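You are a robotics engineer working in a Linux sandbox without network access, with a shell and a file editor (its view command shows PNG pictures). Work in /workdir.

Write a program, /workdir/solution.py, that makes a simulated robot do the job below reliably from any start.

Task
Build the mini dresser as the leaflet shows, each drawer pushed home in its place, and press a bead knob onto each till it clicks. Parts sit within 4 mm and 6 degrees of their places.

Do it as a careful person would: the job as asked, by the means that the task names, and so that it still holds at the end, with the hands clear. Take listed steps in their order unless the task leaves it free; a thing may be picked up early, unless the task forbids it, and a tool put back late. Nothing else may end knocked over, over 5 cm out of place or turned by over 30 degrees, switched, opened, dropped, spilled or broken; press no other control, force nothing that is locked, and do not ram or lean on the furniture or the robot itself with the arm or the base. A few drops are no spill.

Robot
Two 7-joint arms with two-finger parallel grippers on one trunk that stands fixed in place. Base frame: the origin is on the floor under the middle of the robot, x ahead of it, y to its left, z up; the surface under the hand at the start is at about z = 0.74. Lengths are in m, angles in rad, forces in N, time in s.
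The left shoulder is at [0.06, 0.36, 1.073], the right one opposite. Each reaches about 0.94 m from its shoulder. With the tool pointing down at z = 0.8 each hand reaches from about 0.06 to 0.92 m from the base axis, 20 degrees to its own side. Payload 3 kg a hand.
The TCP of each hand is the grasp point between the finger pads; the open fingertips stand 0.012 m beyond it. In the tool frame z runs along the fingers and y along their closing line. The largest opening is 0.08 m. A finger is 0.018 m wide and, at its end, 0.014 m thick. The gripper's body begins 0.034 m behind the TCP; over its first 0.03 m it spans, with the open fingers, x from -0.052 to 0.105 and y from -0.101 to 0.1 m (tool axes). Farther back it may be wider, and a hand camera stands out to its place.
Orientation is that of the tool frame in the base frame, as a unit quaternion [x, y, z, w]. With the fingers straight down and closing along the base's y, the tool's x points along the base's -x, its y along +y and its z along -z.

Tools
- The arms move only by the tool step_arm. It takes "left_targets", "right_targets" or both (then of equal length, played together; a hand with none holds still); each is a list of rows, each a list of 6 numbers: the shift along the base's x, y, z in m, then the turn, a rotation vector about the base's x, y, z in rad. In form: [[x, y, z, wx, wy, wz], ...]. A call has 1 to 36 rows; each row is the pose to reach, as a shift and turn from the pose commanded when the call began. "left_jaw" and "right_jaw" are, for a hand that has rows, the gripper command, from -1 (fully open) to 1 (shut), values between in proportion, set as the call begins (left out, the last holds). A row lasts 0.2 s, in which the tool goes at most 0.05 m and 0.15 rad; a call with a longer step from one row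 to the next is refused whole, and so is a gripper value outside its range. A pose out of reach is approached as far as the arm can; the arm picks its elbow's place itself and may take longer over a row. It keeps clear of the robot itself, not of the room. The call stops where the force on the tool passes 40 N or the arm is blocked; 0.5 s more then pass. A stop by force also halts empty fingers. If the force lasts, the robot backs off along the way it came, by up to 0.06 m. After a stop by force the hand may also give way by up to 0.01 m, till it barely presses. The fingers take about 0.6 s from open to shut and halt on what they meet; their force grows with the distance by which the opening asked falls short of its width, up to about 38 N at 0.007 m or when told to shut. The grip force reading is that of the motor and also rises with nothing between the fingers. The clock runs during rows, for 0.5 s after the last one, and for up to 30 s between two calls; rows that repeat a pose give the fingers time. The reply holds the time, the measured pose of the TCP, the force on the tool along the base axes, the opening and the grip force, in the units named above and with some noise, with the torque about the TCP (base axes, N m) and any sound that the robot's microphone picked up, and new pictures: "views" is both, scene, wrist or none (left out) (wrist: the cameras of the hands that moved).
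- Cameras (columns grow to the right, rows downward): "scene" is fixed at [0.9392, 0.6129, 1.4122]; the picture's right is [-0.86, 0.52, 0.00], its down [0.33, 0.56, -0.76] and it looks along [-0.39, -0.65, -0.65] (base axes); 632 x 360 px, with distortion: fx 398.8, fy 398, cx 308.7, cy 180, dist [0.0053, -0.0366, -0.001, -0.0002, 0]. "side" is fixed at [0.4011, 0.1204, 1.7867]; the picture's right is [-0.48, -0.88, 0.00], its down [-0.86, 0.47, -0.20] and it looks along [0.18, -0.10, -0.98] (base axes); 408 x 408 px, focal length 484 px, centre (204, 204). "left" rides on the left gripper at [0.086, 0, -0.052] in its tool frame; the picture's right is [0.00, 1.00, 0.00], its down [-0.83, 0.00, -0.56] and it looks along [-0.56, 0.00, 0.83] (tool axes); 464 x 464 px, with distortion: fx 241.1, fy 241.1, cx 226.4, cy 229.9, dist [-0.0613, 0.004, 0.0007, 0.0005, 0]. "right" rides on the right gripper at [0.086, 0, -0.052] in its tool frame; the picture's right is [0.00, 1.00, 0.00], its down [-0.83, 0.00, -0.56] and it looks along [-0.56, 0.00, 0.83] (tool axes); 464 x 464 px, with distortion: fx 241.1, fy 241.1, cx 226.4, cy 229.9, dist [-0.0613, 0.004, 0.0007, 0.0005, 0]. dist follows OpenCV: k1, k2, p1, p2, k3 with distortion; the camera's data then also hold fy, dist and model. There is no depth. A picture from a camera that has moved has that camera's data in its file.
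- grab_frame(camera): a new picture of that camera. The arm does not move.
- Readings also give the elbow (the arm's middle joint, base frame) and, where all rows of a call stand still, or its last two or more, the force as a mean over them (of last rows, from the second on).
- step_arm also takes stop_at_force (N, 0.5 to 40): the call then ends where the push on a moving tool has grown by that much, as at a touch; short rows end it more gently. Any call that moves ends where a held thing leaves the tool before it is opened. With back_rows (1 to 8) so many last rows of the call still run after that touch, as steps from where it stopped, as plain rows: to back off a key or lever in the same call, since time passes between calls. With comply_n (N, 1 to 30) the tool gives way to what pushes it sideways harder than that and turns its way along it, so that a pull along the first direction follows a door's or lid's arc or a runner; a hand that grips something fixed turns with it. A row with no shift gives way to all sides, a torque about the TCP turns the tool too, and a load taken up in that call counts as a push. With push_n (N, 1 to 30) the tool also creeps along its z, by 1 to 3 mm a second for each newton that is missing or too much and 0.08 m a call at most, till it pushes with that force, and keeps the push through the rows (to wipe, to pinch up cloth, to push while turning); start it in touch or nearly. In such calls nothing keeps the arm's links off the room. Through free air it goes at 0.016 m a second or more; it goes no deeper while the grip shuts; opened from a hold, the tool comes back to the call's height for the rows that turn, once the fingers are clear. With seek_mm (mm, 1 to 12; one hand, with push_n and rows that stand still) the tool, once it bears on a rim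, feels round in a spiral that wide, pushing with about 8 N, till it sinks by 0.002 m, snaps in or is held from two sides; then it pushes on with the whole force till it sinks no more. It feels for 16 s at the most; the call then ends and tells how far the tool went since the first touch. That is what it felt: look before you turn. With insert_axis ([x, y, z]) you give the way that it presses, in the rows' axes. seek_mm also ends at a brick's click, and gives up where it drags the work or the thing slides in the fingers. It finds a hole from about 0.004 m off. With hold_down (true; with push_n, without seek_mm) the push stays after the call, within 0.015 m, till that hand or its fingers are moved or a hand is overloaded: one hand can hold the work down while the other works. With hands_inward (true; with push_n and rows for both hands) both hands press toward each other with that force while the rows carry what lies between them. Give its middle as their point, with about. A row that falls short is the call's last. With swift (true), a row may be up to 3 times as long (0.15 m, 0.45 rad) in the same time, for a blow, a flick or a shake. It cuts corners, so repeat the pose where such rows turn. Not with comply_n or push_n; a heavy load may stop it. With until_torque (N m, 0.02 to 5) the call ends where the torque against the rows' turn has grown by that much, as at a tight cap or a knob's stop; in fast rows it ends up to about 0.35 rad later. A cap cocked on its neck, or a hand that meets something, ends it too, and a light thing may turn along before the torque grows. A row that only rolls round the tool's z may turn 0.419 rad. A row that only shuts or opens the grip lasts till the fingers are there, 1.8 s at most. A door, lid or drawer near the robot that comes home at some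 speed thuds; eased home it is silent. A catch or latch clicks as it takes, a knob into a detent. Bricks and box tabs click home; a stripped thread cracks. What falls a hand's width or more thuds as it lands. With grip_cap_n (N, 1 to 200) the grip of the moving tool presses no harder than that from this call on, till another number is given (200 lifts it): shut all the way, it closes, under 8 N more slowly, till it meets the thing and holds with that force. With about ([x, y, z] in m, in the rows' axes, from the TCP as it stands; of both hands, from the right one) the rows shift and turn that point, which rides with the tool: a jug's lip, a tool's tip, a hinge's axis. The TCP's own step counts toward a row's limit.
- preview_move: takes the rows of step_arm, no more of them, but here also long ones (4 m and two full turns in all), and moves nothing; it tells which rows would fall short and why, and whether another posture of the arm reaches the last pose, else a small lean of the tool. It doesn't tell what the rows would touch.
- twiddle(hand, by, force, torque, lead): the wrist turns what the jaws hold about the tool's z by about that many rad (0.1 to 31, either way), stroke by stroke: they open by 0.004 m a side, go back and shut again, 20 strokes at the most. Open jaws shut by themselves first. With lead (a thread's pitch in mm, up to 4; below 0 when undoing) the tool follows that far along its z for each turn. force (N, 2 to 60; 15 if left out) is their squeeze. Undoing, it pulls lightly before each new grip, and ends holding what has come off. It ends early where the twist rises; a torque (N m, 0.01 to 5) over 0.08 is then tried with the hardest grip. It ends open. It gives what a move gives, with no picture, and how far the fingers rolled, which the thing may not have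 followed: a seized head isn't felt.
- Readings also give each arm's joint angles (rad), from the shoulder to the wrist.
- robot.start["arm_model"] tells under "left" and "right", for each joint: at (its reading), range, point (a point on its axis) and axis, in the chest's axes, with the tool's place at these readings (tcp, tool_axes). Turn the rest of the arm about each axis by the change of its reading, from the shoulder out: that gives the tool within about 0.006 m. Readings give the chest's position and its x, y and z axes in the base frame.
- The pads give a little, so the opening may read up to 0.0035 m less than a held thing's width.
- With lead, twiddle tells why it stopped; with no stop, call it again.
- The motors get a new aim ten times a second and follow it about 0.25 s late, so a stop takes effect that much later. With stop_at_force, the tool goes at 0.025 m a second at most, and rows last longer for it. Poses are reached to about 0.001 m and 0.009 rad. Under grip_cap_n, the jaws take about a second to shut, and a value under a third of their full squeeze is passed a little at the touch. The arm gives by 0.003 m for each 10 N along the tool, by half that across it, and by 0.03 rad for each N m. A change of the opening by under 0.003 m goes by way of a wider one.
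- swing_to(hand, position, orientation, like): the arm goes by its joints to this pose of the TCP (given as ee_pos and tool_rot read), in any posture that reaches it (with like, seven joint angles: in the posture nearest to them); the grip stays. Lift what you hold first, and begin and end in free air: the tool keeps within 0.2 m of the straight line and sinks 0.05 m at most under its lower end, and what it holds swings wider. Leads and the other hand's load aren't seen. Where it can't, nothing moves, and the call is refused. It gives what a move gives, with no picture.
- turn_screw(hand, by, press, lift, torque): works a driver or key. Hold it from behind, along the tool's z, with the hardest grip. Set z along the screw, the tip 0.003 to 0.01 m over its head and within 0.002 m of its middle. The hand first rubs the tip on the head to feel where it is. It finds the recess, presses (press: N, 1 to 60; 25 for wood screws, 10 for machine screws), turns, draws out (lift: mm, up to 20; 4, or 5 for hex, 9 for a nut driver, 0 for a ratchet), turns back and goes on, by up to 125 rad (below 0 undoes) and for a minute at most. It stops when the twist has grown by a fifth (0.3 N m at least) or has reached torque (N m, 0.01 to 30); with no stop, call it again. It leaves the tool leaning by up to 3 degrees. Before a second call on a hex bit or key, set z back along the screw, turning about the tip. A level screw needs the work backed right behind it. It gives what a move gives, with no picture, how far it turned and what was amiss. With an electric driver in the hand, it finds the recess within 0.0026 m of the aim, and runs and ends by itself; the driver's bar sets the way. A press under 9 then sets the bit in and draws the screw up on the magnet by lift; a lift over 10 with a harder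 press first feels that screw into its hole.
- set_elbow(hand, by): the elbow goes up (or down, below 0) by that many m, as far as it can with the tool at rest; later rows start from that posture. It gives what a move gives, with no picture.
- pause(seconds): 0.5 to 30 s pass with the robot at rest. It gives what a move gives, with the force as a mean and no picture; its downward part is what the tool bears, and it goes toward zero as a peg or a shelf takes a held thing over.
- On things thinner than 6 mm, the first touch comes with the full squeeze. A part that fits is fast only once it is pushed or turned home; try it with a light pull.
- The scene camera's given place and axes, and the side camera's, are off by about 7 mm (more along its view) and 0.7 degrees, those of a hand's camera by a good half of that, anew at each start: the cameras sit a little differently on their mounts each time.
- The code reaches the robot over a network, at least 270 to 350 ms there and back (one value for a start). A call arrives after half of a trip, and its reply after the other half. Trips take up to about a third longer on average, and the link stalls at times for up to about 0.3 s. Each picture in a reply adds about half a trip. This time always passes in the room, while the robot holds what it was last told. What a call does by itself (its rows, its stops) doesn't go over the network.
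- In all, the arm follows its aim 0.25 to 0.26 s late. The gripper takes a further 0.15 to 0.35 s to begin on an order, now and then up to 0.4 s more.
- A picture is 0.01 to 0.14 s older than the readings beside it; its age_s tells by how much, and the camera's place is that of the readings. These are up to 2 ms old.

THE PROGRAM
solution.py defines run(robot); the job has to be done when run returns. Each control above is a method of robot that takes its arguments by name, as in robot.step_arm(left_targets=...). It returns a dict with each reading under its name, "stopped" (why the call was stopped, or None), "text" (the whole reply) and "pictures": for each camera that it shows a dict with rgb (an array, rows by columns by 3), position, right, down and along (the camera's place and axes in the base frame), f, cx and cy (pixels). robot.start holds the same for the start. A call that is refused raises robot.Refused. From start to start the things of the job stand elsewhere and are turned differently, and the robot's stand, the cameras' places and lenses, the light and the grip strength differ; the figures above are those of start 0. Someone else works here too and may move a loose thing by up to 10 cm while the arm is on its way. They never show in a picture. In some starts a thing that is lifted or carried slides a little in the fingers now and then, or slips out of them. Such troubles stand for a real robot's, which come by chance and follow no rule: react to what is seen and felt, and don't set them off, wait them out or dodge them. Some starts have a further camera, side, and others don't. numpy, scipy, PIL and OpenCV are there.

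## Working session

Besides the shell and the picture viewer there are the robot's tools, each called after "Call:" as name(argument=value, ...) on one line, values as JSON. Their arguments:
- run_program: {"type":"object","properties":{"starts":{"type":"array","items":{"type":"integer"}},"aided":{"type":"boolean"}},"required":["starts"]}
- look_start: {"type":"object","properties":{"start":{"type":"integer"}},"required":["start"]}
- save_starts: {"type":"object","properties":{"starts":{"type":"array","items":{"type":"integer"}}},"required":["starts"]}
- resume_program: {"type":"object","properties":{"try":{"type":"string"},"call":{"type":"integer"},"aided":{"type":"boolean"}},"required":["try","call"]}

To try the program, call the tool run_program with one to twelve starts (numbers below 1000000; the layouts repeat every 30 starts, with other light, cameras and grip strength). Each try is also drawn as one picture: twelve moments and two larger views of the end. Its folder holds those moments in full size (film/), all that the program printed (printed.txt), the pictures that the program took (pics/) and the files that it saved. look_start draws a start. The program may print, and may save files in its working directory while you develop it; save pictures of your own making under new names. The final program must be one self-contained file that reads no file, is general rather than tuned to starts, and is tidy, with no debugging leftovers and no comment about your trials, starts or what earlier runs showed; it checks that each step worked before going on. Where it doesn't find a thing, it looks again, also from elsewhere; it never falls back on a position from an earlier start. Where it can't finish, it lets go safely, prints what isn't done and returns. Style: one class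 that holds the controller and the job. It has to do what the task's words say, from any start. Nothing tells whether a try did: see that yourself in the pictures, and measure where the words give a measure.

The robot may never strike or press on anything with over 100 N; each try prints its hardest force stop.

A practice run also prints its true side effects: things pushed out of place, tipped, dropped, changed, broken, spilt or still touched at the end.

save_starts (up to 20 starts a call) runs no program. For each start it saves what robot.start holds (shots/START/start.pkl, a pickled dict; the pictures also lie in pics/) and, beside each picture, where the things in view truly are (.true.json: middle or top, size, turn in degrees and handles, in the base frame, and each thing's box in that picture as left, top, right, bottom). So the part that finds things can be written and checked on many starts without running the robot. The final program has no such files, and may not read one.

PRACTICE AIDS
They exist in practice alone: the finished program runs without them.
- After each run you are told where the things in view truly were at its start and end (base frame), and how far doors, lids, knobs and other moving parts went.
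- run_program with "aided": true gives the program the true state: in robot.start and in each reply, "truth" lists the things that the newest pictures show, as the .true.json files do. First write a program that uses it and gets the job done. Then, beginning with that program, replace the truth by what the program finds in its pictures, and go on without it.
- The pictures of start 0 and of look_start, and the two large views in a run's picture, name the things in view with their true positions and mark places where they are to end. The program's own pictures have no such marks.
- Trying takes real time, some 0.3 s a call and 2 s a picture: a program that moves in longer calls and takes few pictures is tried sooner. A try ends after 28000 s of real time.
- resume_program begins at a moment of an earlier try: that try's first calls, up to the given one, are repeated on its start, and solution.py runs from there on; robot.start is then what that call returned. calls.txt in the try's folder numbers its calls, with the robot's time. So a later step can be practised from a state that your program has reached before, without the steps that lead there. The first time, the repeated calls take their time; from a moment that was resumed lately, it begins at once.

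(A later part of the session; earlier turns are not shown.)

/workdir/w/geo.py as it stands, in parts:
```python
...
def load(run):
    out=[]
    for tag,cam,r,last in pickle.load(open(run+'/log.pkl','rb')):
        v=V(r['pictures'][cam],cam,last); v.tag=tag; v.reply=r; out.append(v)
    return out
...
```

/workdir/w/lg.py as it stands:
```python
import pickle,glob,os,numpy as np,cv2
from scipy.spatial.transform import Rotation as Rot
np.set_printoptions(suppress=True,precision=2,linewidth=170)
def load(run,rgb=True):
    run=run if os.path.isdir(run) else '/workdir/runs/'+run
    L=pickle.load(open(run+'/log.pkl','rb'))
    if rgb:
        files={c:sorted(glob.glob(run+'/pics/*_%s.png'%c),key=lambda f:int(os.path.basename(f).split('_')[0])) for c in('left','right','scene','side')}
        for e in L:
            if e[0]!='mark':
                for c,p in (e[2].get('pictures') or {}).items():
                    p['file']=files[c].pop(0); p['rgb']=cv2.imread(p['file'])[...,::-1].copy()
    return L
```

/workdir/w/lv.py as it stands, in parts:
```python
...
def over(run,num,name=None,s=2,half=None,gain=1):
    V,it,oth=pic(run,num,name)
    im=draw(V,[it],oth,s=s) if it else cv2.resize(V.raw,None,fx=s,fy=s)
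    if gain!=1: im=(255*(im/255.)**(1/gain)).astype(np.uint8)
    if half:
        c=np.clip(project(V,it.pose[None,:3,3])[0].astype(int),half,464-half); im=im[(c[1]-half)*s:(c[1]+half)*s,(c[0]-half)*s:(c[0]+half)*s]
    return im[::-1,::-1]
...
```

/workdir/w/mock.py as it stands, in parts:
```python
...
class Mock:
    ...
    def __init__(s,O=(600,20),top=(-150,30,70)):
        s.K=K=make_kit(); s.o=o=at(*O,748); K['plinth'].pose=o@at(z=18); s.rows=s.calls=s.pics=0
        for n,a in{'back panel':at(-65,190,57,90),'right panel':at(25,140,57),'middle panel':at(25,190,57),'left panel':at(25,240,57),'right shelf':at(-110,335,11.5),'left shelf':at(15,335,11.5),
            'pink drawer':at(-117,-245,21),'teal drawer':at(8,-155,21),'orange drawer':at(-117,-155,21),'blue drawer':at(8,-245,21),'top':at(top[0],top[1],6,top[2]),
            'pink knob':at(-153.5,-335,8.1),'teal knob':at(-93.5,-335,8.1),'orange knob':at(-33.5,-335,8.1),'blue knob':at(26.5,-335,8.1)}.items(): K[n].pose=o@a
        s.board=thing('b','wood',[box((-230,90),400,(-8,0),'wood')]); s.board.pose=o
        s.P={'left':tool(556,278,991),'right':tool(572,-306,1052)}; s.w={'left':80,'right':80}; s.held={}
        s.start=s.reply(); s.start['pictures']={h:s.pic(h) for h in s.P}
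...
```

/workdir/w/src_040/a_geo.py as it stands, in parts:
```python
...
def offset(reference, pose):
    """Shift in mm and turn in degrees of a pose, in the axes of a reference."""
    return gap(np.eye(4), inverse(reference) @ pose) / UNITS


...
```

View /workdir/w/a.png

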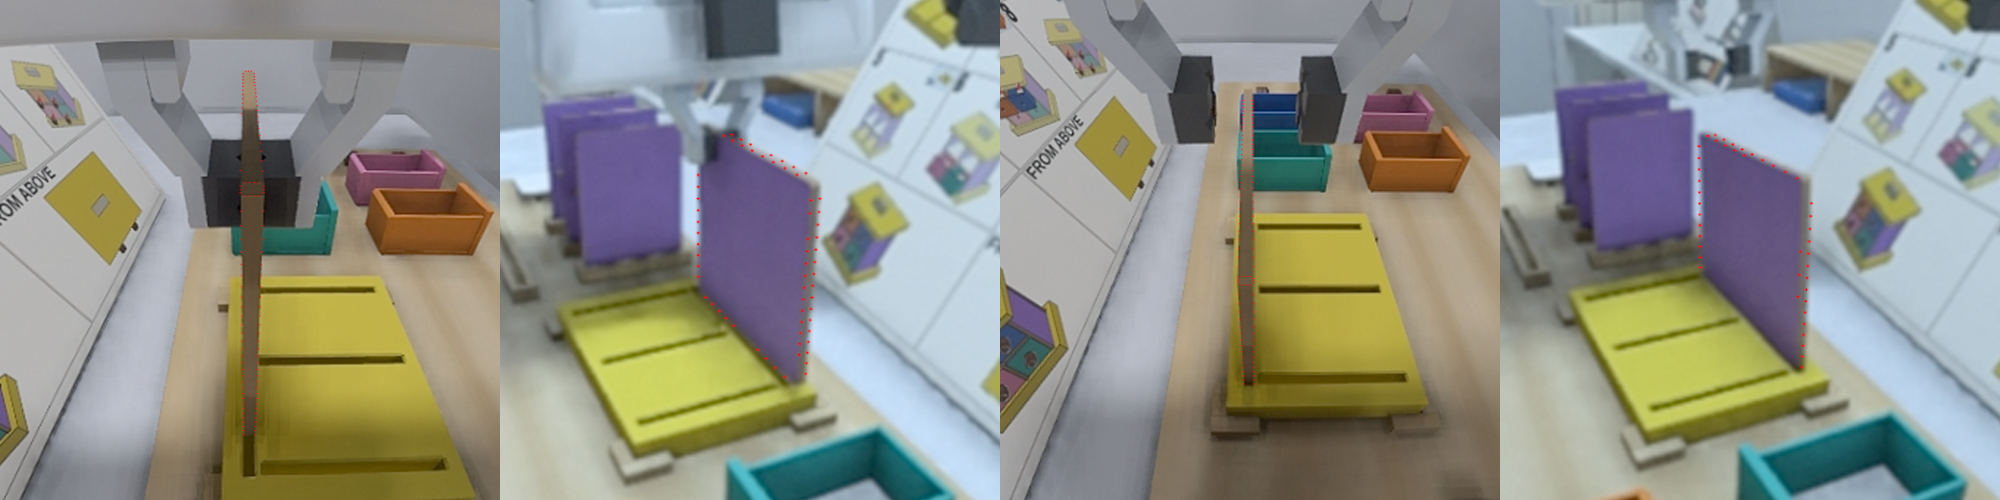

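```bash
cd /workdir/w; python - <<'EOF'
from lv import *
L=load('041_start223',False); n=-1; out=[]
for e in L:
    if e[0]!='mark': n+=1; continue
    a=e[2]
    if a[0] in('cal','fit') and a[1]=='plinth': out.append('%d:(%.1f %.1f %.1f|%.2f)'%(n,*a[3][:2,3]*1e3,np.degrees(a[3][1,0]),a[4]))
print(' '.join(out[:16]),'...',' '.join(out[16::5]))
EOF
python lv.py 041_start223 'back panel' -a | cut -c1-100 | sed 's/ back panel//' | awk '/#6[0-9] /{p=1} /setback/{exit} p' | grep -v 'creep\|fit' | head -24;  python lv.py 041_start223 'back panel' -f | grep -B1 'not home' | grep fit
```

```text
15:(584.8 -54.9 0.0|0.94) 24:(585.0 -54.6 0.0|0.94) 53:(584.4 -54.3 -0.1|0.72) 63:(585.2 -55.4 0.0|0.69) 91:(585.1 -56.3 -0.0|0.81) 106:(584.5 -57.9 0.9|0.63) 128:(585.4 -57.7 1.3|0.41) 147:(585.4 -57.4 1.6|0.38) 168:(585.4 -57.0 1.6|0.37) 197:(585.7 -56.3 0.1|0.73) 213:(584.5 -58.8 0.7|0.50) 217:(584.4 -57.9 0.9|0.62) 229:(584.8 -58.2 0.8|0.58) 251:(585.8 -58.6 0.2|0.52) 277:(585.5 -56.5 0.0|0.82) 292:(584.0 -58.5 1.0|0.57) ... 296:(584.0 -57.9 1.0|0.58) 374:(585.5 -57.5 1.3|0.44) 467:(584.7 -57.5 1.2|0.47) 544:(582.6 -57.8 1.1|0.42) 627:(582.7 -57.7 1.0|0.45) 702:(580.1 -57.9 0.6|0.44) 765:(580.7 -58.1 0.5|0.42) 825:(581.3 -58.0 0.7|0.45) 882:(581.6 -57.9 0.7|0.46) 945:(582.0 -58.0 0.6|0.47) 1015:(584.8 -57.7 0.3|0.68) 1107:(584.7 -56.0 0.1|0.54) 1165:(585.3 -56.4 0.2|0.70)
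  #60 113s l r4 [25.9 44.1 114.3 -90.3 0.3 -10.7] F [0.3 0.2 -0.6] w4.8  
  #61 115s l r4 [41.1 31.0 113.1 -90.3 0.2 -10.6] F [0.3 -0.7 -0.5] w4.8  
   slid [-8.4 -0.7 -19.7 0.2 -6.8 -0.0]
  #64 117s l r2 [41.0 43.4 112.0 -89.8 0.1 -9.5] F [0.4 -0.3 0.1] w4.8  
  #65 118s l r1 [41.0 43.2 110.7 -90.4 0.4 -9.3] F [0.2 -0.5 -1.4] w4.8  
  #66 119s l r1 [40.1 43.4 110.5 -89.8 0.2 -9.9] F [-0.2 -0.6 -0.7] w4.8  
  #67 121s l r10 [40.5 43.5 105.2 -90.0 0.3 -9.9] F [0.7 -0.4 -0.3] w4.8 stopped in row 5 (left hand
   lower [-0.2 0.2 12.2 -0.1 0.3 0.1] [0.7 -0.4 -0.3]
  #68 122s l r2 [40.5 44.5 105.3 -90.0 0.3 -9.9] F [0.4 -0.4 0.2] w4.8  
  #69 124s l r2 [40.4 43.8 104.4 -89.8 0.2 -9.9] F [-1.5 2.0 -0.3] w4.8  
  #70 125s l r2 [40.4 43.7 104.5 -89.9 0.2 -9.9] F [0.2 1.7 0.1] w4.8  
  #71 126s l r2 [40.5 44.0 104.1 -89.8 0.3 -10.0] F [0.7 1.4 2.1] w4.8  
  #72 127s l r2 [41.3 44.5 103.8 -89.9 0.2 -10.3] F [-0.2 2.3 2.8] w4.8  
  #73 128s l r2 [41.3 44.4 103.7 -89.8 0.3 -10.2] F [0.3 2.8 3.6] w4.8  
  #74 129s l r2 [40.3 44.5 103.1 -89.9 0.6 -10.3] F [1.0 3.3 5.2] w4.4  
  #75 131s l r2 [40.8 45.1 102.4 -89.9 0.3 -10.4] F [0.3 2.9 4.5] w4.8  
  #76 132s l r2 [40.9 45.7 101.7 -89.9 0.4 -10.5] F [-0.5 3.1 5.3] w4.8  
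  #77 133s l r2 [40.2 46.1 101.2 -89.9 0.5 -10.4] F [0.2 3.1 4.5] w4.8  
  #78 134s l r6 [39.8 46.8 100.6 -89.9 0.5 -10.2] F [0.8 1.9 0.7] w4.8 stopped in row 3 (left hand):
   lower [2.8 0.7 7.8 -0.2 0.6 0.2] [0.8 1.9 0.7]
  #79 135s l r2 [40.0 46.3 101.1 -89.8 0.5 -9.9] F [0.3 3.7 3.2] w4.8  
  #80 137s l r2 [39.8 46.6 100.6 -89.9 0.5 -10.1] F [1.2 3.6 2.4] w4.8  
  #81 138s l r2 [39.8 47.1 100.1 -89.9 0.6 -10.3] F [-0.3 3.4 5.8] w4.8  
  #82 139s l r2 [39.8 47.6 99.6 -89.9 0.5 -10.4] F [-0.4 3.3 5.8] w4.8  
   fit back panel 0.57 v[20, 21] seat [5.8 -0.3 2.6 0.3 2.6 0.2] 
   fit back panel 0.57 v[31, 32] seat [4.2 -0.4 2.6 0.1 1.7 0.1] 
   fit back panel 0.61 v[42, 43] seat [4.3 -0.4 2.5 0.2 1.6 -0.0] Traceback (most recent call last):
  File "/workdir/w/lv.py", line 64, in <module>
    show(A[0],A[1] if A[1:] else '.','-a' in sys.argv,'-f' in sys.argv)
    ~~~~^^^^^^^^^^^^^^^^^^^^^^^^^^^^^^^^^^^^^^^^^^^^^^^^^^^^^^^^^^^^^^^
  File "/workdir/w/lv.py", line 19, in show
    print('  #%d %.0fs %s r%d'%(n,r['time_s'],h[0],len(e[1][h+'_targets'])),coordinates(inverse(P)@T,-70 if h=='left' else 70),'F',np.array(r[h+'_wrist_force']),'w%.1f'%(r[h+'_gripper_width']*1e3),t[:230],('q '+str(np.round(r[h+'_joint angles'],2).tolist())) if t and 'TOUCH' not in t and 'heard' not in t else '')
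    ~~~~~^^^^^^^^^^^^^^^^^^^^^^^^^^^^^^^^^^^^^^^^^^^^^^^^^^^^^^^^^^^^^^^^^^^^^^^^^^^^^^^^^^^^^^^^^^^^^^^^^^^^^^^^^^^^^^^^^^^^^^^^^^^^^^^^^^^^^^^^^^^^^^^^^^^^^^^^^^^^^^^^^^^^^^^^^^^^^^^^^^^^^^^^^^^^^^^^^^^^^^^^^^^^^^^^^^^^^^^^^^^^^^^^^^^^^^^^^^^^^^^^^^^^^^^^^^^^^^^^^^^^^^^^^^^^^^^^^^^^^^^^^^^^^^^^^^^^^^^^^^^^^^^^^
BrokenPipeError: [Errno 32] Broken pipe
```

```bash
cd /workdir/w; cat > t40.py <<'EOF'
# change of the plinth estimate against the calibrated one, per step
import sys
from vt import *
np.set_printoptions(suppress=True,precision=1,linewidth=200)
R={}
for r in sorted(sum([glob.glob('/workdir/runs/'+g) for g in sys.argv[1:]],[])):
    try: L=load(r,False)
    except Exception: continue
    for e in L:
        if e[0]!='mark': continue
        a=e[2]
        if a[0]=='step': step=a[1]; k=0
        if a[0]=='cal': P=a[3]
        if a[0]=='fit' and a[1]=='plinth' and a[4]>0.3:
            R.setdefault((step if 'panel' in step else step.split()[-1],min(k,1)),[]).append((offset(P,a[3])[[0,1,5]],r[-12:],a[5])); k+=1
for k,v in R.items():
    O=np.array([x[0] for x in v]); i=abs(O[:,2]).argmax(); print(k,len(O),'mean',O.mean(0),'sd',O.std(0).round(2),'max',abs(O).max(0),v[i][1:])
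EOF
python t40.py '034*' '038*' '039*' '027*'; python - <<'EOF'
from lv import *
r='041_start223'
ims=[over(r,n,'plinth',s=3,gain=1.3)[600:1392,250:1150] for n in (23,27)]
cv2.imwrite('a.png',np.hstack(ims)[...,::-1])
EOF
```

```text
('back panel', 0) 44 mean [ 0.3 -0.1 -0.1] sd [0.2 0.2 0.1] max [0.7 0.7 0.3] ('027_start232', [17])
('back panel', 1) 50 mean [ 0.2 -0.  -0. ] sd [0.3 0.4 0.1] max [1.1 1.1 0.3] ('027_start229', [19])
('right panel', 0) 44 mean [0.2 0.1 0. ] sd [0.4 0.3 0.1] max [1.  0.9 0.3] ('039_start257', [22])
('right panel', 1) 51 mean [-0.1  0.1 -0. ] sd [0.4 0.4 0.2] max [1.  0.9 0.4] ('038_start236', [23])
('middle panel', 0) 44 mean [ 0.1  0.4 -0. ] sd [0.4 0.4 0.2] max [0.8 1.1 0.5] ('027_start229', [27])
('middle panel', 1) 49 mean [0.1 0.3 0.1] sd [0.4 0.4 0.1] max [0.8 1.3 0.4] ('039_start248', [28])
('left panel', 0) 44 mean [0.4 0.4 0. ] sd [0.4 0.4 0.1] max [1.3 1.1 0.4] ('039_start248', [31])
('left panel', 1) 62 mean [0.4 0.3 0.1] sd [0.4 0.3 0.2] max [1.3 0.9 0.5] ('039_start248', [39])
('shelf', 0) 88 mean [0.3 0.2 0.1] sd [0.6 0.4 0.2] max [1.8 1.2 0.6] ('039_start248', [42])
('shelf', 1) 87 mean [0.2 0.2 0.1] sd [0.6 0.4 0.2] max [1.8 0.9 0.6] ('039_start248', [51])
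('top', 0) 43 mean [0.1 0.2 0.1] sd [0.5 0.4 0.1] max [1.2 1.1 0.5] ('34_start1118', [49])
('top', 1) 61 mean [0.2 0.1 0.1] sd [0.4 0.4 0.1] max [1.  0.9 0.4] ('34_start1118', [51])
('drawer', 0) 176 mean [-0.4  0.3  0. ] sd [0.6 0.6 0.3] max [2.1 1.7 0.8] ('038_start244', [56])
('drawer', 1) 174 mean [-0.3  0.3  0.1] sd [0.5 0.5 0.2] max [1.5 1.7 0.5] ('034_start224', [55])
('knob', 0) 168 mean [0.  0.2 0.2] sd [0.5 0.5 0.2] max [1.3 1.6 0.7] ('039_start247', [85])
('knob', 1) 171 mean [0.1 0.2 0.1] sd [0.5 0.5 0.1] max [1.3 1.6 0.7] ('039_start247', [86])
```

View /workdir/w/a.png

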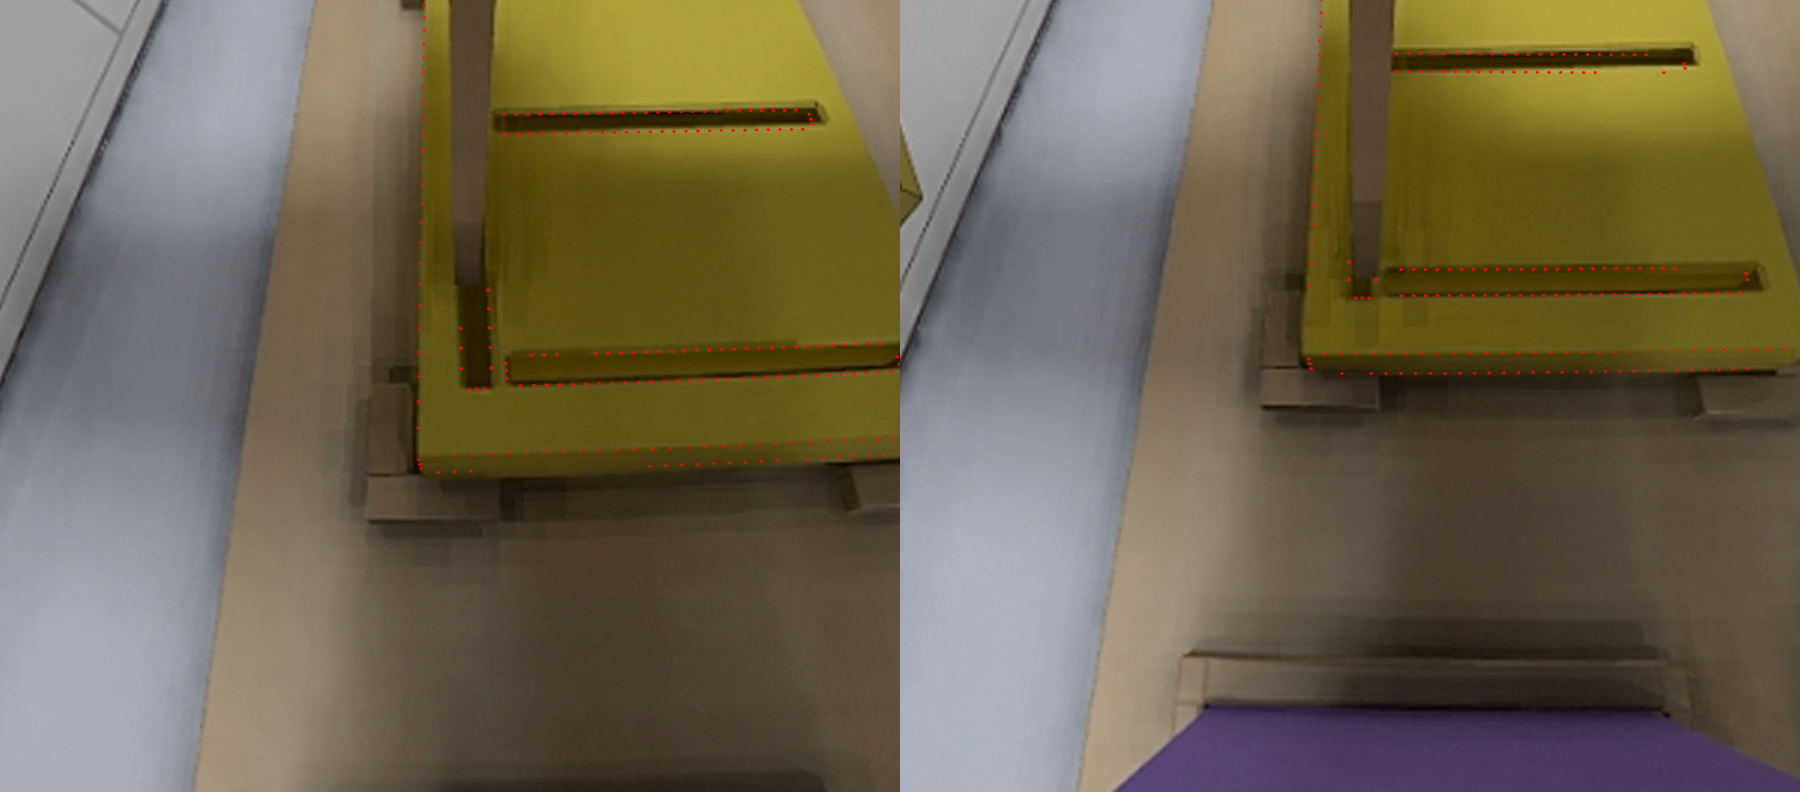

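```bash
cd /workdir/w && wc -l src/*.py && diff src_040/d_robot.py src/d_robot.py
```

```text
  296 src/a_geo.py
   73 src/b_kit.py
  188 src/c_fit.py
  984 src/d_robot.py
    2 src/t_models.py
 1543 total
46a47
>             hand.torque = np.array(reply[f'{hand.name}_ft_torque'])
167,170c168,169
<     def travel(self, hand, goal, opening=None, **options):
<         """Goes to a pose by the lowest way that is free. Returns whether it ended at a touch."""
<         if (apart(hand.aim, goal) < 1).all() and (opening is None or abs(opening - hand.opening) < 2):
<             return False
---
>     def free_way(self, hand, goal, opening=None):
>         """The corners and the end of the lowest free way to a pose."""
183c182
<                 return self.move(hand, *way, **self.jaw(hand, opening), **options)
---
>                 return way
185a185,189
>     def travel(self, hand, goal, opening=None):
>         """Goes to a pose by a free way, and sets the fingers' opening on the way."""
>         if (apart(hand.aim, goal) > 1).any() or opening and abs(opening - hand.opening) > 2:
>             self.move(hand, *self.free_way(hand, goal, opening), **self.jaw(hand, opening))
> 
377c381
<     def choose_grip(self, hand, part, grips):
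---
>     def choose_grip(self, hand, part, grips, kept=None):
380c384
<         Grips whose fingertips may meet something come later, and those that have failed come last.
---
>         A grip to be kept comes first, those whose fingertips may meet something later, and those that failed last.
383a388
>         options.sort(key=lambda option: kept is None or (apart(option[0], kept) > 10).any())
414c419
<         for _ in range(6):
---
>         for count in range(6):
417,418c422,423
<             before, (goal, width, opening) = goal, self.choose_grip(hand, part, grips)
<             if (apart(before, goal) < (10, 10)).all():
---
>             before, (goal, width, opening) = goal, self.choose_grip(hand, part, grips, goal if count else None)
>             if (apart(before, goal) < 10).all():
541a547,559
>     def advance_panel(self, goal):
>         """Carries a panel a short way. Returns whether it got there; if its foot catches, it is eased back."""
>         hand = self.left
>         ahead = unit(gap(hand.aim, goal)[:3] * (1, 1, 0))
>         if not self.feel(hand, goal, 3, 5) and hand.torque @ np.cross(Z, ahead) < 0.07:
>             return True
>         for _ in range(8):
>             self.mark('caught', hand.load.name, offset(self.plinth.pose, hand.pose)[:3], hand.torque * 100, hand.opening)  #DBG
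>             self.feel(hand, moved(hand.aim, (2 * Z - 5 * ahead) * MM), 3, 3)
>             if hand.torque @ np.cross(Z, ahead) < 0.03:
>                 break
>         return False
> 
543c561
<         """Carries a panel slowly and just clear of the racks and the plinth, so that it has no way to fall."""
---
>         """Carries a panel slowly and low; if it sinks in the fingers and catches, it is measured anew and lifted."""
546c564,565
<             if not self.travel(hand, self.bearing(hand, pose), stop_at_force=3):
---
>             way = self.free_way(hand, self.bearing(hand, pose))
>             if all(self.advance_panel(stop) for stop in self.route(hand, [hand.aim, *way], 20, eased=False)):
```

```bash
cd /workdir/w && sed -n 1,520p src/d_robot.py
```

```text
# ---------------------------------------------------------------- the robot

BOARD_HEIGHT = 0.748
ATTEMPTS = 12
STALLS = 6
FOUND = 0.3
FRONT = (-180, 40)
KNOB_GRIP = tool(-7.7, 0, 9.2, *FRONT)
HANDOVERS = (-160, 0), (-185, 0), (-170, -50), (-170, 50)
LAY_BYS = (-145, 0), (-145, -40), (-165, 130), (-165, 250)


class DresserBuilder:
    """The left hand assembles. The right hand watches it and passes it the parts that lie on the right.

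    A step that goes wrong raises RuntimeError and is begun again from what the cameras then show.
    """

    def __init__(self, robot):
        self.robot = robot
        self.kit = make_kit()
        self.plinth = self.kit['plinth']
        self.built, self.racks, self.clicked = [], [], False
        self.left, self.right = self.hands = [
            SimpleNamespace(name=name, side=side, mount=np.eye(4), bias=np.zeros(3), load=None, strained=False)
            for name, side in (('left', 1), ('right', -1))]
        self.read(robot.start)
        for hand in self.hands:
            first = develop(robot.start['pictures'][hand.name])
            shift = offset(hand.pose @ MOUNT, first.given)[:3]
            hand.lens, hand.tint = MOUNT @ at(*shift * (np.abs(shift) > 2)), first.tint
            self.view(hand, robot.start)
            hand.aim = hand.pose

    # ------------------------------------------------------------ moving

    def read(self, reply):
        """Takes in the readings and sounds of a reply."""
        self.text = reply['text']
        if 'snap' in self.text or 'pop' in self.text:
            self.clicked = self.text.rfind('snap') > self.text.rfind('pop')
        for hand in self.hands:
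            turn = Rotation.from_quat(reply[f'{hand.name}_tool_rot']).as_matrix()
            hand.force = np.array(reply[f'{hand.name}_wrist_force'])
            hand.torque = np.array(reply[f'{hand.name}_ft_torque'])
            hand.joints = reply[f'{hand.name}_joint angles']
            hand.opening = reply[f'{hand.name}_gripper_width'] / MM
            self.update(hand, frame(reply[f'{hand.name}_ee_pos'] + hand.bias, turn))

    @staticmethod
    def update(hand, pose):
        hand.pose = pose
        if hand.load:
            hand.load.pose = pose @ hand.hold

    @staticmethod
    def route(hand, poses, pace, eased=True):
        """Poses that lead through the given ones, at most pace mm and a fifth as many degrees apart."""
        stops, path = [coordinates(pose, -70 * hand.side) for pose in poses], []
        for start, end in zip(stops, stops[1:]):
            rows = max(np.linalg.norm(end[:3] - start[:3]) / pace, np.abs(end[3:] - start[3:]).sum() / 8)
            if rows > 0.001:
                share = np.linspace(0, 1, int(rows * (1.5 if eased else 1)) + 2)[1:]
                share = share * share * (3 - 2 * share) if eased else share
                path += [tool(*(start + part * (end - start))) for part in share]
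        return path or poses[-1:]

    def play(self, hand, path, **options):
        """Sends a path to the arm and keeps track of the commanded pose. Returns whether it ended at a touch."""
        while path:
            rows = list(takewhile(lambda row: np.linalg.norm(row[3:]) < 2.8, (gap(hand.aim, p) for p in path[:36])))
            reply = self.robot.step_arm(**{f'{hand.name}_targets': [row.tolist() for row in rows]}, **options)
            self.read(reply)
            touched, reached = 'changed by as much as was asked' in self.text, path[len(rows) - 1]
            if touched:
                line = unit(rows[-1][:3])
                reached = moved(hand.aim, line * (line @ gap(hand.aim, hand.pose)[:3]))
            stopped = bool(reply['stopped']) and not touched
            astray = stopped or (apart(reached, hand.pose) > (5, 3)).any()
            hand.aim, path = hand.pose if astray else reached, path[len(rows):]
            if astray: self.mark('short', hand.name, self.text)  #DBG
            if not touched and np.linalg.norm(hand.force) < 2 and np.abs(rows[-1][:3]).max() > 3 * MM:
                hand.aim = stepped(hand.aim, gap(hand.aim, hand.pose) / 4)
            self.mark('aim', hand.name, hand.aim, hand.pose, touched)  #DBG
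            self.check_load(hand)
            short = astray and ('out of reach' in self.text or 'blocked' in self.text)
            hand.strained |= short
            if stopped or short and hand.load:
                raise RuntimeError(f'the {hand.name} arm {"fell short" if short else "was stopped"}')
            if touched or astray:
                return touched
        return False

    def check_load(self, hand):
        part = hand.load
        if part and not part.loose and (hand.opening < hand.width - 2.5 or 'left the tool' in self.text):
            part.loose = True
            self.read(self.robot.pause(seconds=1))
            if hand.opening < 2:
                hand.load = None
            raise RuntimeError(f'the {part.name} slipped {"in" if hand.load else "out of"} the fingers')

    def move(self, hand, *poses, pace=45, **options):
        return self.play(hand, self.route(hand, [hand.aim, *poses], pace), **options)

    def feel(self, hand, goal, force, pace):
        """Goes straight towards a pose, pace mm a row, till the given force is met."""
        return self.play(hand, self.route(hand, [hand.aim, goal], pace, eased=False), stop_at_force=force)

    def trim(self, hand, goal):
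        """Gently closes the measured gap to a pose near by."""
        for _ in range(2):
            if ((apart(hand.pose, goal) < (0.6, 0.3)).all()
                    or self.feel(hand, stepped(hand.aim, gap(hand.pose, goal)), 4, 1.2)):
                return

    def creep(self, goal, force, dip=0):
        """Pushes the left hand in short steps, giving way to what presses from the side.

        It pushes towards the dresser's back, or downward with a dip of 90 degrees.
        Returns whether it got to the goal, or a knob clicked, before the push passed the given force.
        """
        hand, axes = self.left, (self.plinth.pose @ at(pitch=dip))[:3, :3]
        for _ in range(30):
            way, felt = gap(hand.pose, goal)[:3] @ axes / MM, hand.force @ axes
            self.mark('creep', way, felt)  #DBG
            if way[0] < 0.4 or self.clicked:
                return True
            if felt[0] < -force:
                break
            aside = np.where(np.abs(felt) > 1.5, 0.12 * felt, 0.6 * way)
            self.play(hand, [moved(hand.aim, axes @ np.clip([way[0], *aside[1:]], -0.8, 0.8) * MM)] * 2)
        return False

    @staticmethod
    def jaw(hand, opening):
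        return {} if opening is None else {f'{hand.name}_jaw': 1 - opening / 40}

    def open(self, hand, opening):
        """Sets the fingers' opening in mm; 0 grips."""
        hand.load = None
        self.play(hand, [hand.aim] * 2, **self.jaw(hand, opening))

    @staticmethod
    def body(hand, pose=None, opening=0):
        shape = copy(hand_shape(round(max(opening, hand.opening) if pose is None else opening)))
        shape.pose = hand.pose if pose is None else pose
        return shape

    def around(self, *parts):
        """The located parts other than these."""
        return [other for other in self.kit.values()
                if other.pose is not None and not other.loose and not any(other is part for part in parts)]

    def room(self, hand, pose, opening, ignore=None):
        """Clearance in mm of the hand and its load at a pose."""
        movers = [self.body(hand, pose, opening)]
        if hand.load:
            movers.append(copy(hand.load))
            movers[1].pose = pose @ hand.hold
        other = self.right if hand is self.left else self.left
        things = self.around(hand.load, ignore) + self.racks + [self.body(other)]
        lowest = min(apply(mover.pose, mover.corners)[:, 2].min() for mover in movers)
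        return min(clearance(movers, things), lowest - self.floor() + 8 * MM) / MM

    def free_way(self, hand, goal, opening=None):
        """The corners and the end of the lowest free way to a pose."""
        widest = max(hand.opening, opening or 0)
        first, last = self.room(hand, hand.aim, widest), self.room(hand, goal, widest)
        start, end = (coordinates(pose, -70 * hand.side) for pose in (hand.aim, goal))
        ways = [[goal]]
        for height in max(start[2], end[2]) + np.array([0, 25, 55, 95, 140]):
            up, over = (tool(*stop[:2], height, *stop[3:]) for stop in (start, end))
            turn = (start[3:] + end[3:]) / 2
            ways += [[up, *corner, over, goal] for corner in (
                [], [tool(start[0], end[1], height, *turn)], [tool(end[0], start[1], height, *turn)])]
        for wanted, way in product((min(last, 9), min(first, last, 2)), ways):
            if all(self.room(hand, pose, widest) + 1 > min(wanted, first + apart(hand.aim, pose)[0] / 4)
                   for pose in self.route(hand, [hand.aim, *way], 12, False)):
                return way
        raise RuntimeError(f'the {hand.name} hand has no free way')

    def travel(self, hand, goal, opening=None):
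        """Goes to a pose by a free way, and sets the fingers' opening on the way."""
        if (apart(hand.aim, goal) > 1).any() or opening and abs(opening - hand.opening) > 2:
            self.move(hand, *self.free_way(hand, goal, opening), **self.jaw(hand, opening))

    def rise(self, hand):
        """Takes a hand high into free air, leaning it forward if its wrist is at its end. Returns whether it did."""
        for lean in 0, 20, 20:
            stop = coordinates(hand.aim, -70 * hand.side) + (0, 0, 0, 0, lean, 0)
            with suppress(RuntimeError, self.robot.Refused):
                if lean and self.room(hand, tool(*stop), hand.opening) > 5:
                    self.move(hand, tool(*stop))
                self.travel(hand, self.plinth.pose @ tool(self.suited(-60, -160), 230 * hand.side, 260, *stop[3:]))
            if hand.pose[2, 3] > self.site(0, 0, 220)[2]:
                return True
        return False

    def unwind(self, hand):
        """Swings an arm back to its posture of the start if it fell short or has wound itself up."""
        if (hand.strained or abs(hand.joints[2]) > 1 or hand.joints[4] * hand.side > 1.3) and self.rise(hand):
            with suppress(self.robot.Refused):
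                self.mark('unwind', hand.name, hand.joints)  #DBG
                self.read(self.robot.swing_to(hand=hand.name, position=[0.5, 0.28 * hand.side, 1.05],
                                              orientation=[0, 1, 0, 0],
                                              like=list(self.robot.start[f'{hand.name}_joint angles'])))
                hand.aim, hand.strained = hand.pose, False
                self.mark('unwound', hand.name, hand.joints)  #DBG
            self.check_load(hand)

    def reaches(self, hand, *poses):
        """Whether the arm can go through these poses."""
        rows = np.array([gap(hand.aim, pose) for pose in self.route(hand, [hand.aim, *poses], 45, False)[::-4][::-1]])
        for before, row in zip(rows, rows[1:]):
            if np.linalg.norm(row[3:] - before[3:]) > np.pi:
                row[3:] -= 2 * np.pi * unit(row[3:])
        try:
            return 'fall short' not in self.robot.preview_move(**{f'{hand.name}_targets': rows.tolist()})['text']
        except self.robot.Refused:
            return False

    def can_work(self, hand, goal, opening, part):
        """Whether the hand can come down to a pose at a part."""
        return (abs(coordinates(goal, -70 * hand.side)[3] + 70 * hand.side) < 165 and goal[2, 2] < -0.7
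                and all(self.room(hand, raised(goal, height), opening, part) > 3 for height in (0, 20, 40, 65))
                and self.reaches(hand, raised(goal, 65), goal))

    # ------------------------------------------------------------ looking

    def floor(self):
        return BOARD_HEIGHT if self.plinth.pose is None else self.plinth.pose[2, 3] - self.plinth.rest * MM

    def site(self, x, y, z):
        """A point given in mm from the middle of the plinth's upper face."""
        return apply(self.plinth.pose, np.array([x, y, z]) * MM)

    def suited(self, near, far):
        """A value between those that suit a plinth near to the robot and one far from it."""
        return np.interp(self.plinth.pose[0, 3], (0.54, 0.7), (near, far))

    def seat(self, part):
        return self.plinth.pose @ part.seat

    def on_board(self, position):
        x, y, _ = apply(inverse(self.plinth.pose), position) / MM
        return -330 < x < 95 and abs(y) < 480

    def view(self, hand, reply):
        view = develop(reply['pictures'][hand.name], hand.tint)
        view.camera = view.given @ hand.mount
        pose = view.given @ inverse(hand.lens)
        hand.bias = hand.bias + gap(hand.pose, pose)[:3]
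        self.update(hand, pose)
        view.blind = [self.body(other) for other in self.hands]
        self.seen = getattr(self, 'seen', 0) + 1; view.number = self.seen; self.mark('view', view.number, hand.name, view.camera, [(h.pose, h.opening) for h in self.hands])  #DBG
        return view

    def look(self, hand, goal=None, opening=None):
        if goal is not None:
            self.travel(hand, goal, opening)
        return self.view(hand, self.robot.grab_frame(camera=hand.name))

    def fit(self, part, views, spread, reaches=(6, 3, 1.5, 1.5), least=FOUND):
        """Measures a part that is about where it is thought to be. Returns a score, 0 if it is not seen there."""
        before, others = part.pose, self.around(part)
        score = refine(part, views, others, spread, reaches) * max(overlap(part, view, others) for view in views)
        self.note('fit', part, before, score, views)  #DBG
        if score < least:
            part.pose, score = before, 0
        return score

    def register(self, view):
        """Measures the plinth anew; what is built on it goes along."""
        before = self.plinth.pose
        if self.fit(self.plinth, [view], (1, 1, 0, 0, 0, 0.5), (4, 2, 1.5)):
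            for part in map(self.kit.get, self.built):
                part.pose = self.plinth.pose @ inverse(before) @ part.pose

    def watch(self):
        """Pictures from both hands, the right one's brought into line with the left one's by the plinth."""
        near, far = self.look(self.left), self.look(self.right)
        self.register(near)
        plinth = copy(self.plinth)
        if refine(plinth, [far], self.around(self.plinth), (1, 1, 1, 0, 0, 0), (4, 2, 1.5)) > FOUND:
            far.camera = moved(far.camera, gap(plinth.pose, self.plinth.pose)[:3])
        self.mark('anchor', far.number, far.camera)  #DBG
        return [near, far]

    def spot(self, part, view):
        """Searches a picture for a part at rest. Returns whether it was found."""
        others = self.around(part)
        levels = [self.floor()] + ([self.site(0, 0, 96)[2]] if part.name == 'top' and part.handled else [])
        score, pose = max((spot(part, view, others, level, self.on_board) for level in levels),
                          key=lambda pair: pair[0])
        if score > 1.4 * FOUND:
            before = part.pose  #DBG
            part.pose, part.loose, part.oriented = pose, False, part.paint != 'brown'
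            self.note('spot', part, before, score, [view])  #DBG
        return score > 1.4 * FOUND

    def search(self, hand, parts, outlooks=()):
        """Looks where the parts were last, then over the hand's half of the board, till they are found."""
        last = [viewpoint(part.pose[:3, 3], 260, 0, -10) for part in parts if part.pose is not None]
        sweep = [viewpoint(self.site(x, y * hand.side, 0), distance, yaw * hand.side, -10) for x, y, distance, yaw in (
            (-130, 60, 280, 0), (-60, 270, 270, 0), (-60, 180, 250, -40), (-130, -90, 240, -30), (-170, 250, 240, 0))]
        for part in parts:
            part.loose = True
        for outlook in [*last, *outlooks, *sweep]:
            view = self.look(hand, outlook, 80)
            parts = [part for part in parts if not self.spot(part, view)]
            if not parts:
                return
        raise RuntimeError('could not find the ' + ', '.join(part.name for part in parts))

    def survey(self):
        """Finds the plinth, feels its height, and measures on it each hand camera's true place."""
        for x, y in (420, 0), (480, 0), (380, 60), (440, -100):
            posts = {'left': tool(x, 330 + y, 1080, -15), 'right': tool(x + 30, y - 280, 1070, 28)}
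            views = {hand.name: self.look(hand, posts[hand.name], 80) for hand in self.hands}
            score, pose = max((spot(self.plinth, view, [], BOARD_HEIGHT) for view in views.values()),
                              key=lambda pair: pair[0])
            if score > 1.5 * FOUND:
                break
        else:
            raise RuntimeError('could not find the plinth')
        self.plinth.pose = pose @ at(yaw=0 if pose[0, 0] > 0 else 180)
        self.travel(self.right, self.plinth.pose @ tool(-38, 0, 35))
        if not self.feel(self.right, self.plinth.pose @ tool(-38, 0, -5), 3, 1.3):
            raise RuntimeError('could not feel the plinth')
        self.plinth.pose[2, 3] = self.right.pose[2, 3] - 12 * MM
        self.move(self.right, raised(self.right.aim, 50))
        lean, back = self.suited(0, 14), self.suited(-20, -5)
        for hand in self.right, self.left:
            rounds = [views[hand.name]] + [
                self.look(hand, viewpoint(self.site(0, 0, 0), distance, yaw * hand.side, tilt))
                for distance, yaw, tilt in ((270, 0, back), (255, 45, lean), (225, 0, lean), (255, -90, 0))]
            hand.mount, support = calibrate(rounds, self.plinth)
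            self.note('cal', self.plinth, None, support, rounds); self.mark('mount', hand.name, hand.mount)  #DBG
            if support < 0.4:
                raise RuntimeError(f'the {hand.name} camera could not be calibrated')
            if hand is self.right:
                self.park()

    def find_carcass(self):
        """Finds the panels, shelves and top. The uprights stand in their racks in the order in which they go in."""
        parts = [self.kit[name] for name in ('top', 'back panel', 'left panel', 'middle panel', 'right panel',
                                             'right shelf', 'left shelf')]
        self.search(self.left, parts, [viewpoint(self.site(*point), *stand) for point, stand in (
            ((0, 130, 20), (230, 0, 0)), ((-20, 220, 20), (260, -35, -10)), ((-20, 200, 20), (260, 35, -5)))])
        uprights, shelves = parts[2:5], parts[5:]
        for part, pose in zip(uprights, sorted((part.pose for part in uprights), key=lambda pose: -pose[1, 3])):
            part.pose = pose
        for part, pose in zip(shelves, sorted((part.pose for part in shelves), key=lambda pose: pose[0, 3])):
            part.pose = part.stand = pose
        self.racks = [rack_under(part) for part in parts[1:]]

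    # ------------------------------------------------------------ handling

    def locate(self, hand, part):
        """Measures a part from above before it is gripped; searches for it if it is no longer there."""
        view = self.look(hand)
        play = {'brown': (5, 5, 0, 0, 0, 8), 'purple': (4, 3, 0.3, 1, 0.2, 2),
                'yellow': PROPPED}.get(part.paint, (5, 5, 1, 0.5, 0.5, 5))
        least = 0.75 if part.paint == 'white' and part.handled else 0.5
        if not (self.fit(part, [view], play, least=least) or self.spot(part, view) or self.fit(part, [view], play)):
            part.loose = True
            if hand is self.left and part.paint not in ('yellow', 'white', 'purple'):
                raise RuntimeError(f'the {part.name} is not where it was put')
            self.search(hand, [part])
        elif part.paint == 'brown':
            self.orient_knob(part, view)

    def off_board(self, pose, opening):
        """A tool pose, raised as far as is needed to keep the fingertips clear of the board."""
        lowest = apply(pose, hand_shape(opening).corners)[:, 2].min()
        return raised(pose, max((self.floor() - lowest) / MM + 1.5, 0))

    def choose_grip(self, hand, part, grips, kept=None):
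        """The first grip that is free and within reach: the tool's pose, the width and the opening for it.

        A grip to be kept comes first, those whose fingertips may meet something later, and those that failed last.
        """
        options = [(self.off_board(part.pose @ grip, opening), width, opening, slack)
                   for slack, (grip, width, opening) in product((0, 8), grips(part))]
        options.sort(key=lambda option: kept is None or (apart(option[0], kept) > 10).any())
        options.sort(key=lambda option: sum(apart(option[0], miss)[0] < 6 for miss in part.misses))
        for goal, width, opening, slack in options:
            if self.can_work(hand, raised(goal, slack), opening, part):
                return goal, width, opening
        hand.strained = True
        if part.paint == 'white':
            self.drag(part)
        raise RuntimeError(f'the {part.name} lay where it could not be gripped')

    def drag(self, part):
        """Draws a shelf with the left fingertips a little way towards the free place in front of the dresser."""
        hand = self.left
        pull = 30 * MM * unit((self.site(-160, 0, 0) - part.pose[:3, 3]) * (1, 1, 0))
        for tilt, yaw in product((0, 25), (0, -90)):
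            goal = moved(tool(0, 0, 15, yaw, tilt), part.pose[:3, 3])
            if all(self.can_work(hand, pose, 10, part) for pose in (raised(goal, 5), moved(goal, pull + 5 * MM * Z))):
                part.loose = True
                self.travel(hand, raised(goal, 25), 10)
                if self.feel(hand, raised(goal, -8), 2, 1.5):
                    self.move(hand, moved(hand.aim, pull), pace=4, push_n=3)
                self.mark('dragged', hand.pose, hand.force, self.text)  #DBG
                return self.move(hand, raised(hand.aim, 60))

    def pick(self, hand, part, grips, lift, stand_off=np.eye(4)):
        """Grips a part and lifts it. The grips are a function of the part, as its pose may change."""
        if hand.load is part:
            return
        if part.loose:
            self.search(hand, [part])
        goal, width, opening = self.choose_grip(hand, part, grips)
        for count in range(6):
            self.travel(hand, raised(goal, 65) @ stand_off, opening)
            self.locate(hand, part)
            before, (goal, width, opening) = goal, self.choose_grip(hand, part, grips, goal if count else None)
            if (apart(before, goal) < 10).all():
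                break
        else:
            raise RuntimeError(f'the {part.name} does not stay in one place')
        self.travel(hand, raised(goal, 45), opening)
        self.move(hand, raised(goal, 5), pace=7, stop_at_force=4)
        self.trim(hand, goal)
        if apart(hand.pose, goal)[0] < 8:
            self.open(hand, 0)
        if part.paint == 'white' and 3 < hand.opening < 8:
            self.take(hand, part, goal, opening)
            part.loose = True
            raise RuntimeError(f'the {part.name} has stood up between the fingers')
        if abs(hand.opening - width) > 3:
            part.misses.append(goal)
            self.open(hand, opening)
            self.move(hand, raised(hand.aim, 60))
            raise RuntimeError(f'the fingers did not close on the {part.name}')
        self.take(hand, part, goal, opening)
        self.move(hand, raised(hand.aim, lift), pace=12)

    @staticmethod
    def take(hand, part, goal, opening):
        """Notes how a part sits in the fingers, which were sent to a goal and have centred it between them."""
        miss = offset(hand.pose, goal)
        hand.hold = hand.grip = at(miss[0], 0, miss[2]) @ inverse(goal) @ part.pose
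        hand.load, hand.width, hand.source, hand.clear = part, hand.opening, part.pose, opening
        part.handled, part.stalls = True, 0

    def turn_model(self, hand):
        """Takes the load to be the other way round."""
        hand.hold, hand.grip, hand.source = (pose @ at(yaw=180) for pose in (hand.hold, hand.grip, hand.source))
        self.update(hand, hand.pose)

    def gauge(self, hand, views, limit=None):
        """Measures how the load sits in the fingers. If it has slid past a limit (mm, degrees), it needs a new grip."""
        part = hand.load
        across = np.abs(hand.hold[1, :3]) > 0.7
        spread = np.array({'brown': (2, 0.3, 0.4, 0, 1, 0.5), 'purple': (5, 0.7, 5, 0.7, 5, 0)}.get(
            part.paint, np.r_[np.where(across, 0.7, 5), np.where(across, 5, 0.7)]))
        fits = []
        for turn, drop in [(0, 0)] if part.paint == 'brown' else product((0, 9, -9), (0, 8, 16, 26)):
            part.pose = raised(hand.pose @ at(pitch=turn) @ hand.hold, -drop)
            score = self.fit(part, views, spread, (10, 5, 2.5, 1.5))
            if score and (turn or drop):
                score = 0.88 * self.fit(part, views, spread, (5, 2.5, 1.5))
            fits.append((score, part.pose))
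            if score > 0.64:
                break
        score, part.pose = max(fits, key=lambda pair: pair[0])
        if not (score or self.fit(part, views, 3 * spread, (24, 12, 6, 3, 1.5))):
            part.loose = limit is not None
            raise RuntimeError(f'the {part.name} is not seen in the fingers')
        hand.hold = inverse(hand.pose) @ part.pose
        self.mark('slid', part.name, offset(hand.grip, hand.hold))  #DBG
        if limit and (apart(hand.grip, hand.hold) > limit).any():
            part.loose = True
            raise RuntimeError(f'the {part.name} has slid in the fingers')

    @staticmethod
    def bearing(hand, pose):
        """The tool pose that puts the load at a pose."""
        return pose @ inverse(hand.hold)

    def lower(self, target, height, pace):
        """Lowers the left hand's load from a height onto a pose. Returns whether it got there; if not, lifts it."""
        hand = self.left
        self.move(hand, self.bearing(hand, raised(target, height)), pace=15)
        self.trim(hand, self.bearing(hand, raised(target, height)))
        for _ in range(3):
            self.feel(hand, raised(hand.aim, offset(hand.load.pose, target)[2] - 2), 4, pace)
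            self.mark('lower', hand.load.name, offset(target, hand.load.pose), hand.force)  #DBG
            short = offset(target, hand.load.pose)[2]
            if short < 2:
                return True
            if not self.creep(raised(hand.pose, -min(short, 4)), 7, 90):
                break
        self.move(hand, self.bearing(hand, raised(target, height + 4)), pace=10)
        return False

    def release(self, hand, lift=50):
        self.open(hand, hand.clear)
        self.move(hand, raised(hand.aim, lift), pace=25)

    def back_off(self, opening):
        """Lets go at the dresser's front and draws the left hand straight back."""
        self.open(self.left, max(opening, self.left.opening + 4))
        self.move(self.left, moved(self.left.aim, -30 * MM * self.plinth.pose[:3, 0]), pace=15)

    def set_down(self, hand, target, height=22):
        """Puts the load down gently from a height, on whatever it meets first."""
        part = hand.load
        self.travel(hand, self.bearing(hand, raised(target, height)))
        if not self.feel(hand, self.bearing(hand, raised(target, 5)), 3, 3):
            self.feel(hand, self.off_board(self.bearing(hand, raised(target, -2)), hand.clear), 3, 1.3)
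        self.release(hand)
        part.pose = target
```

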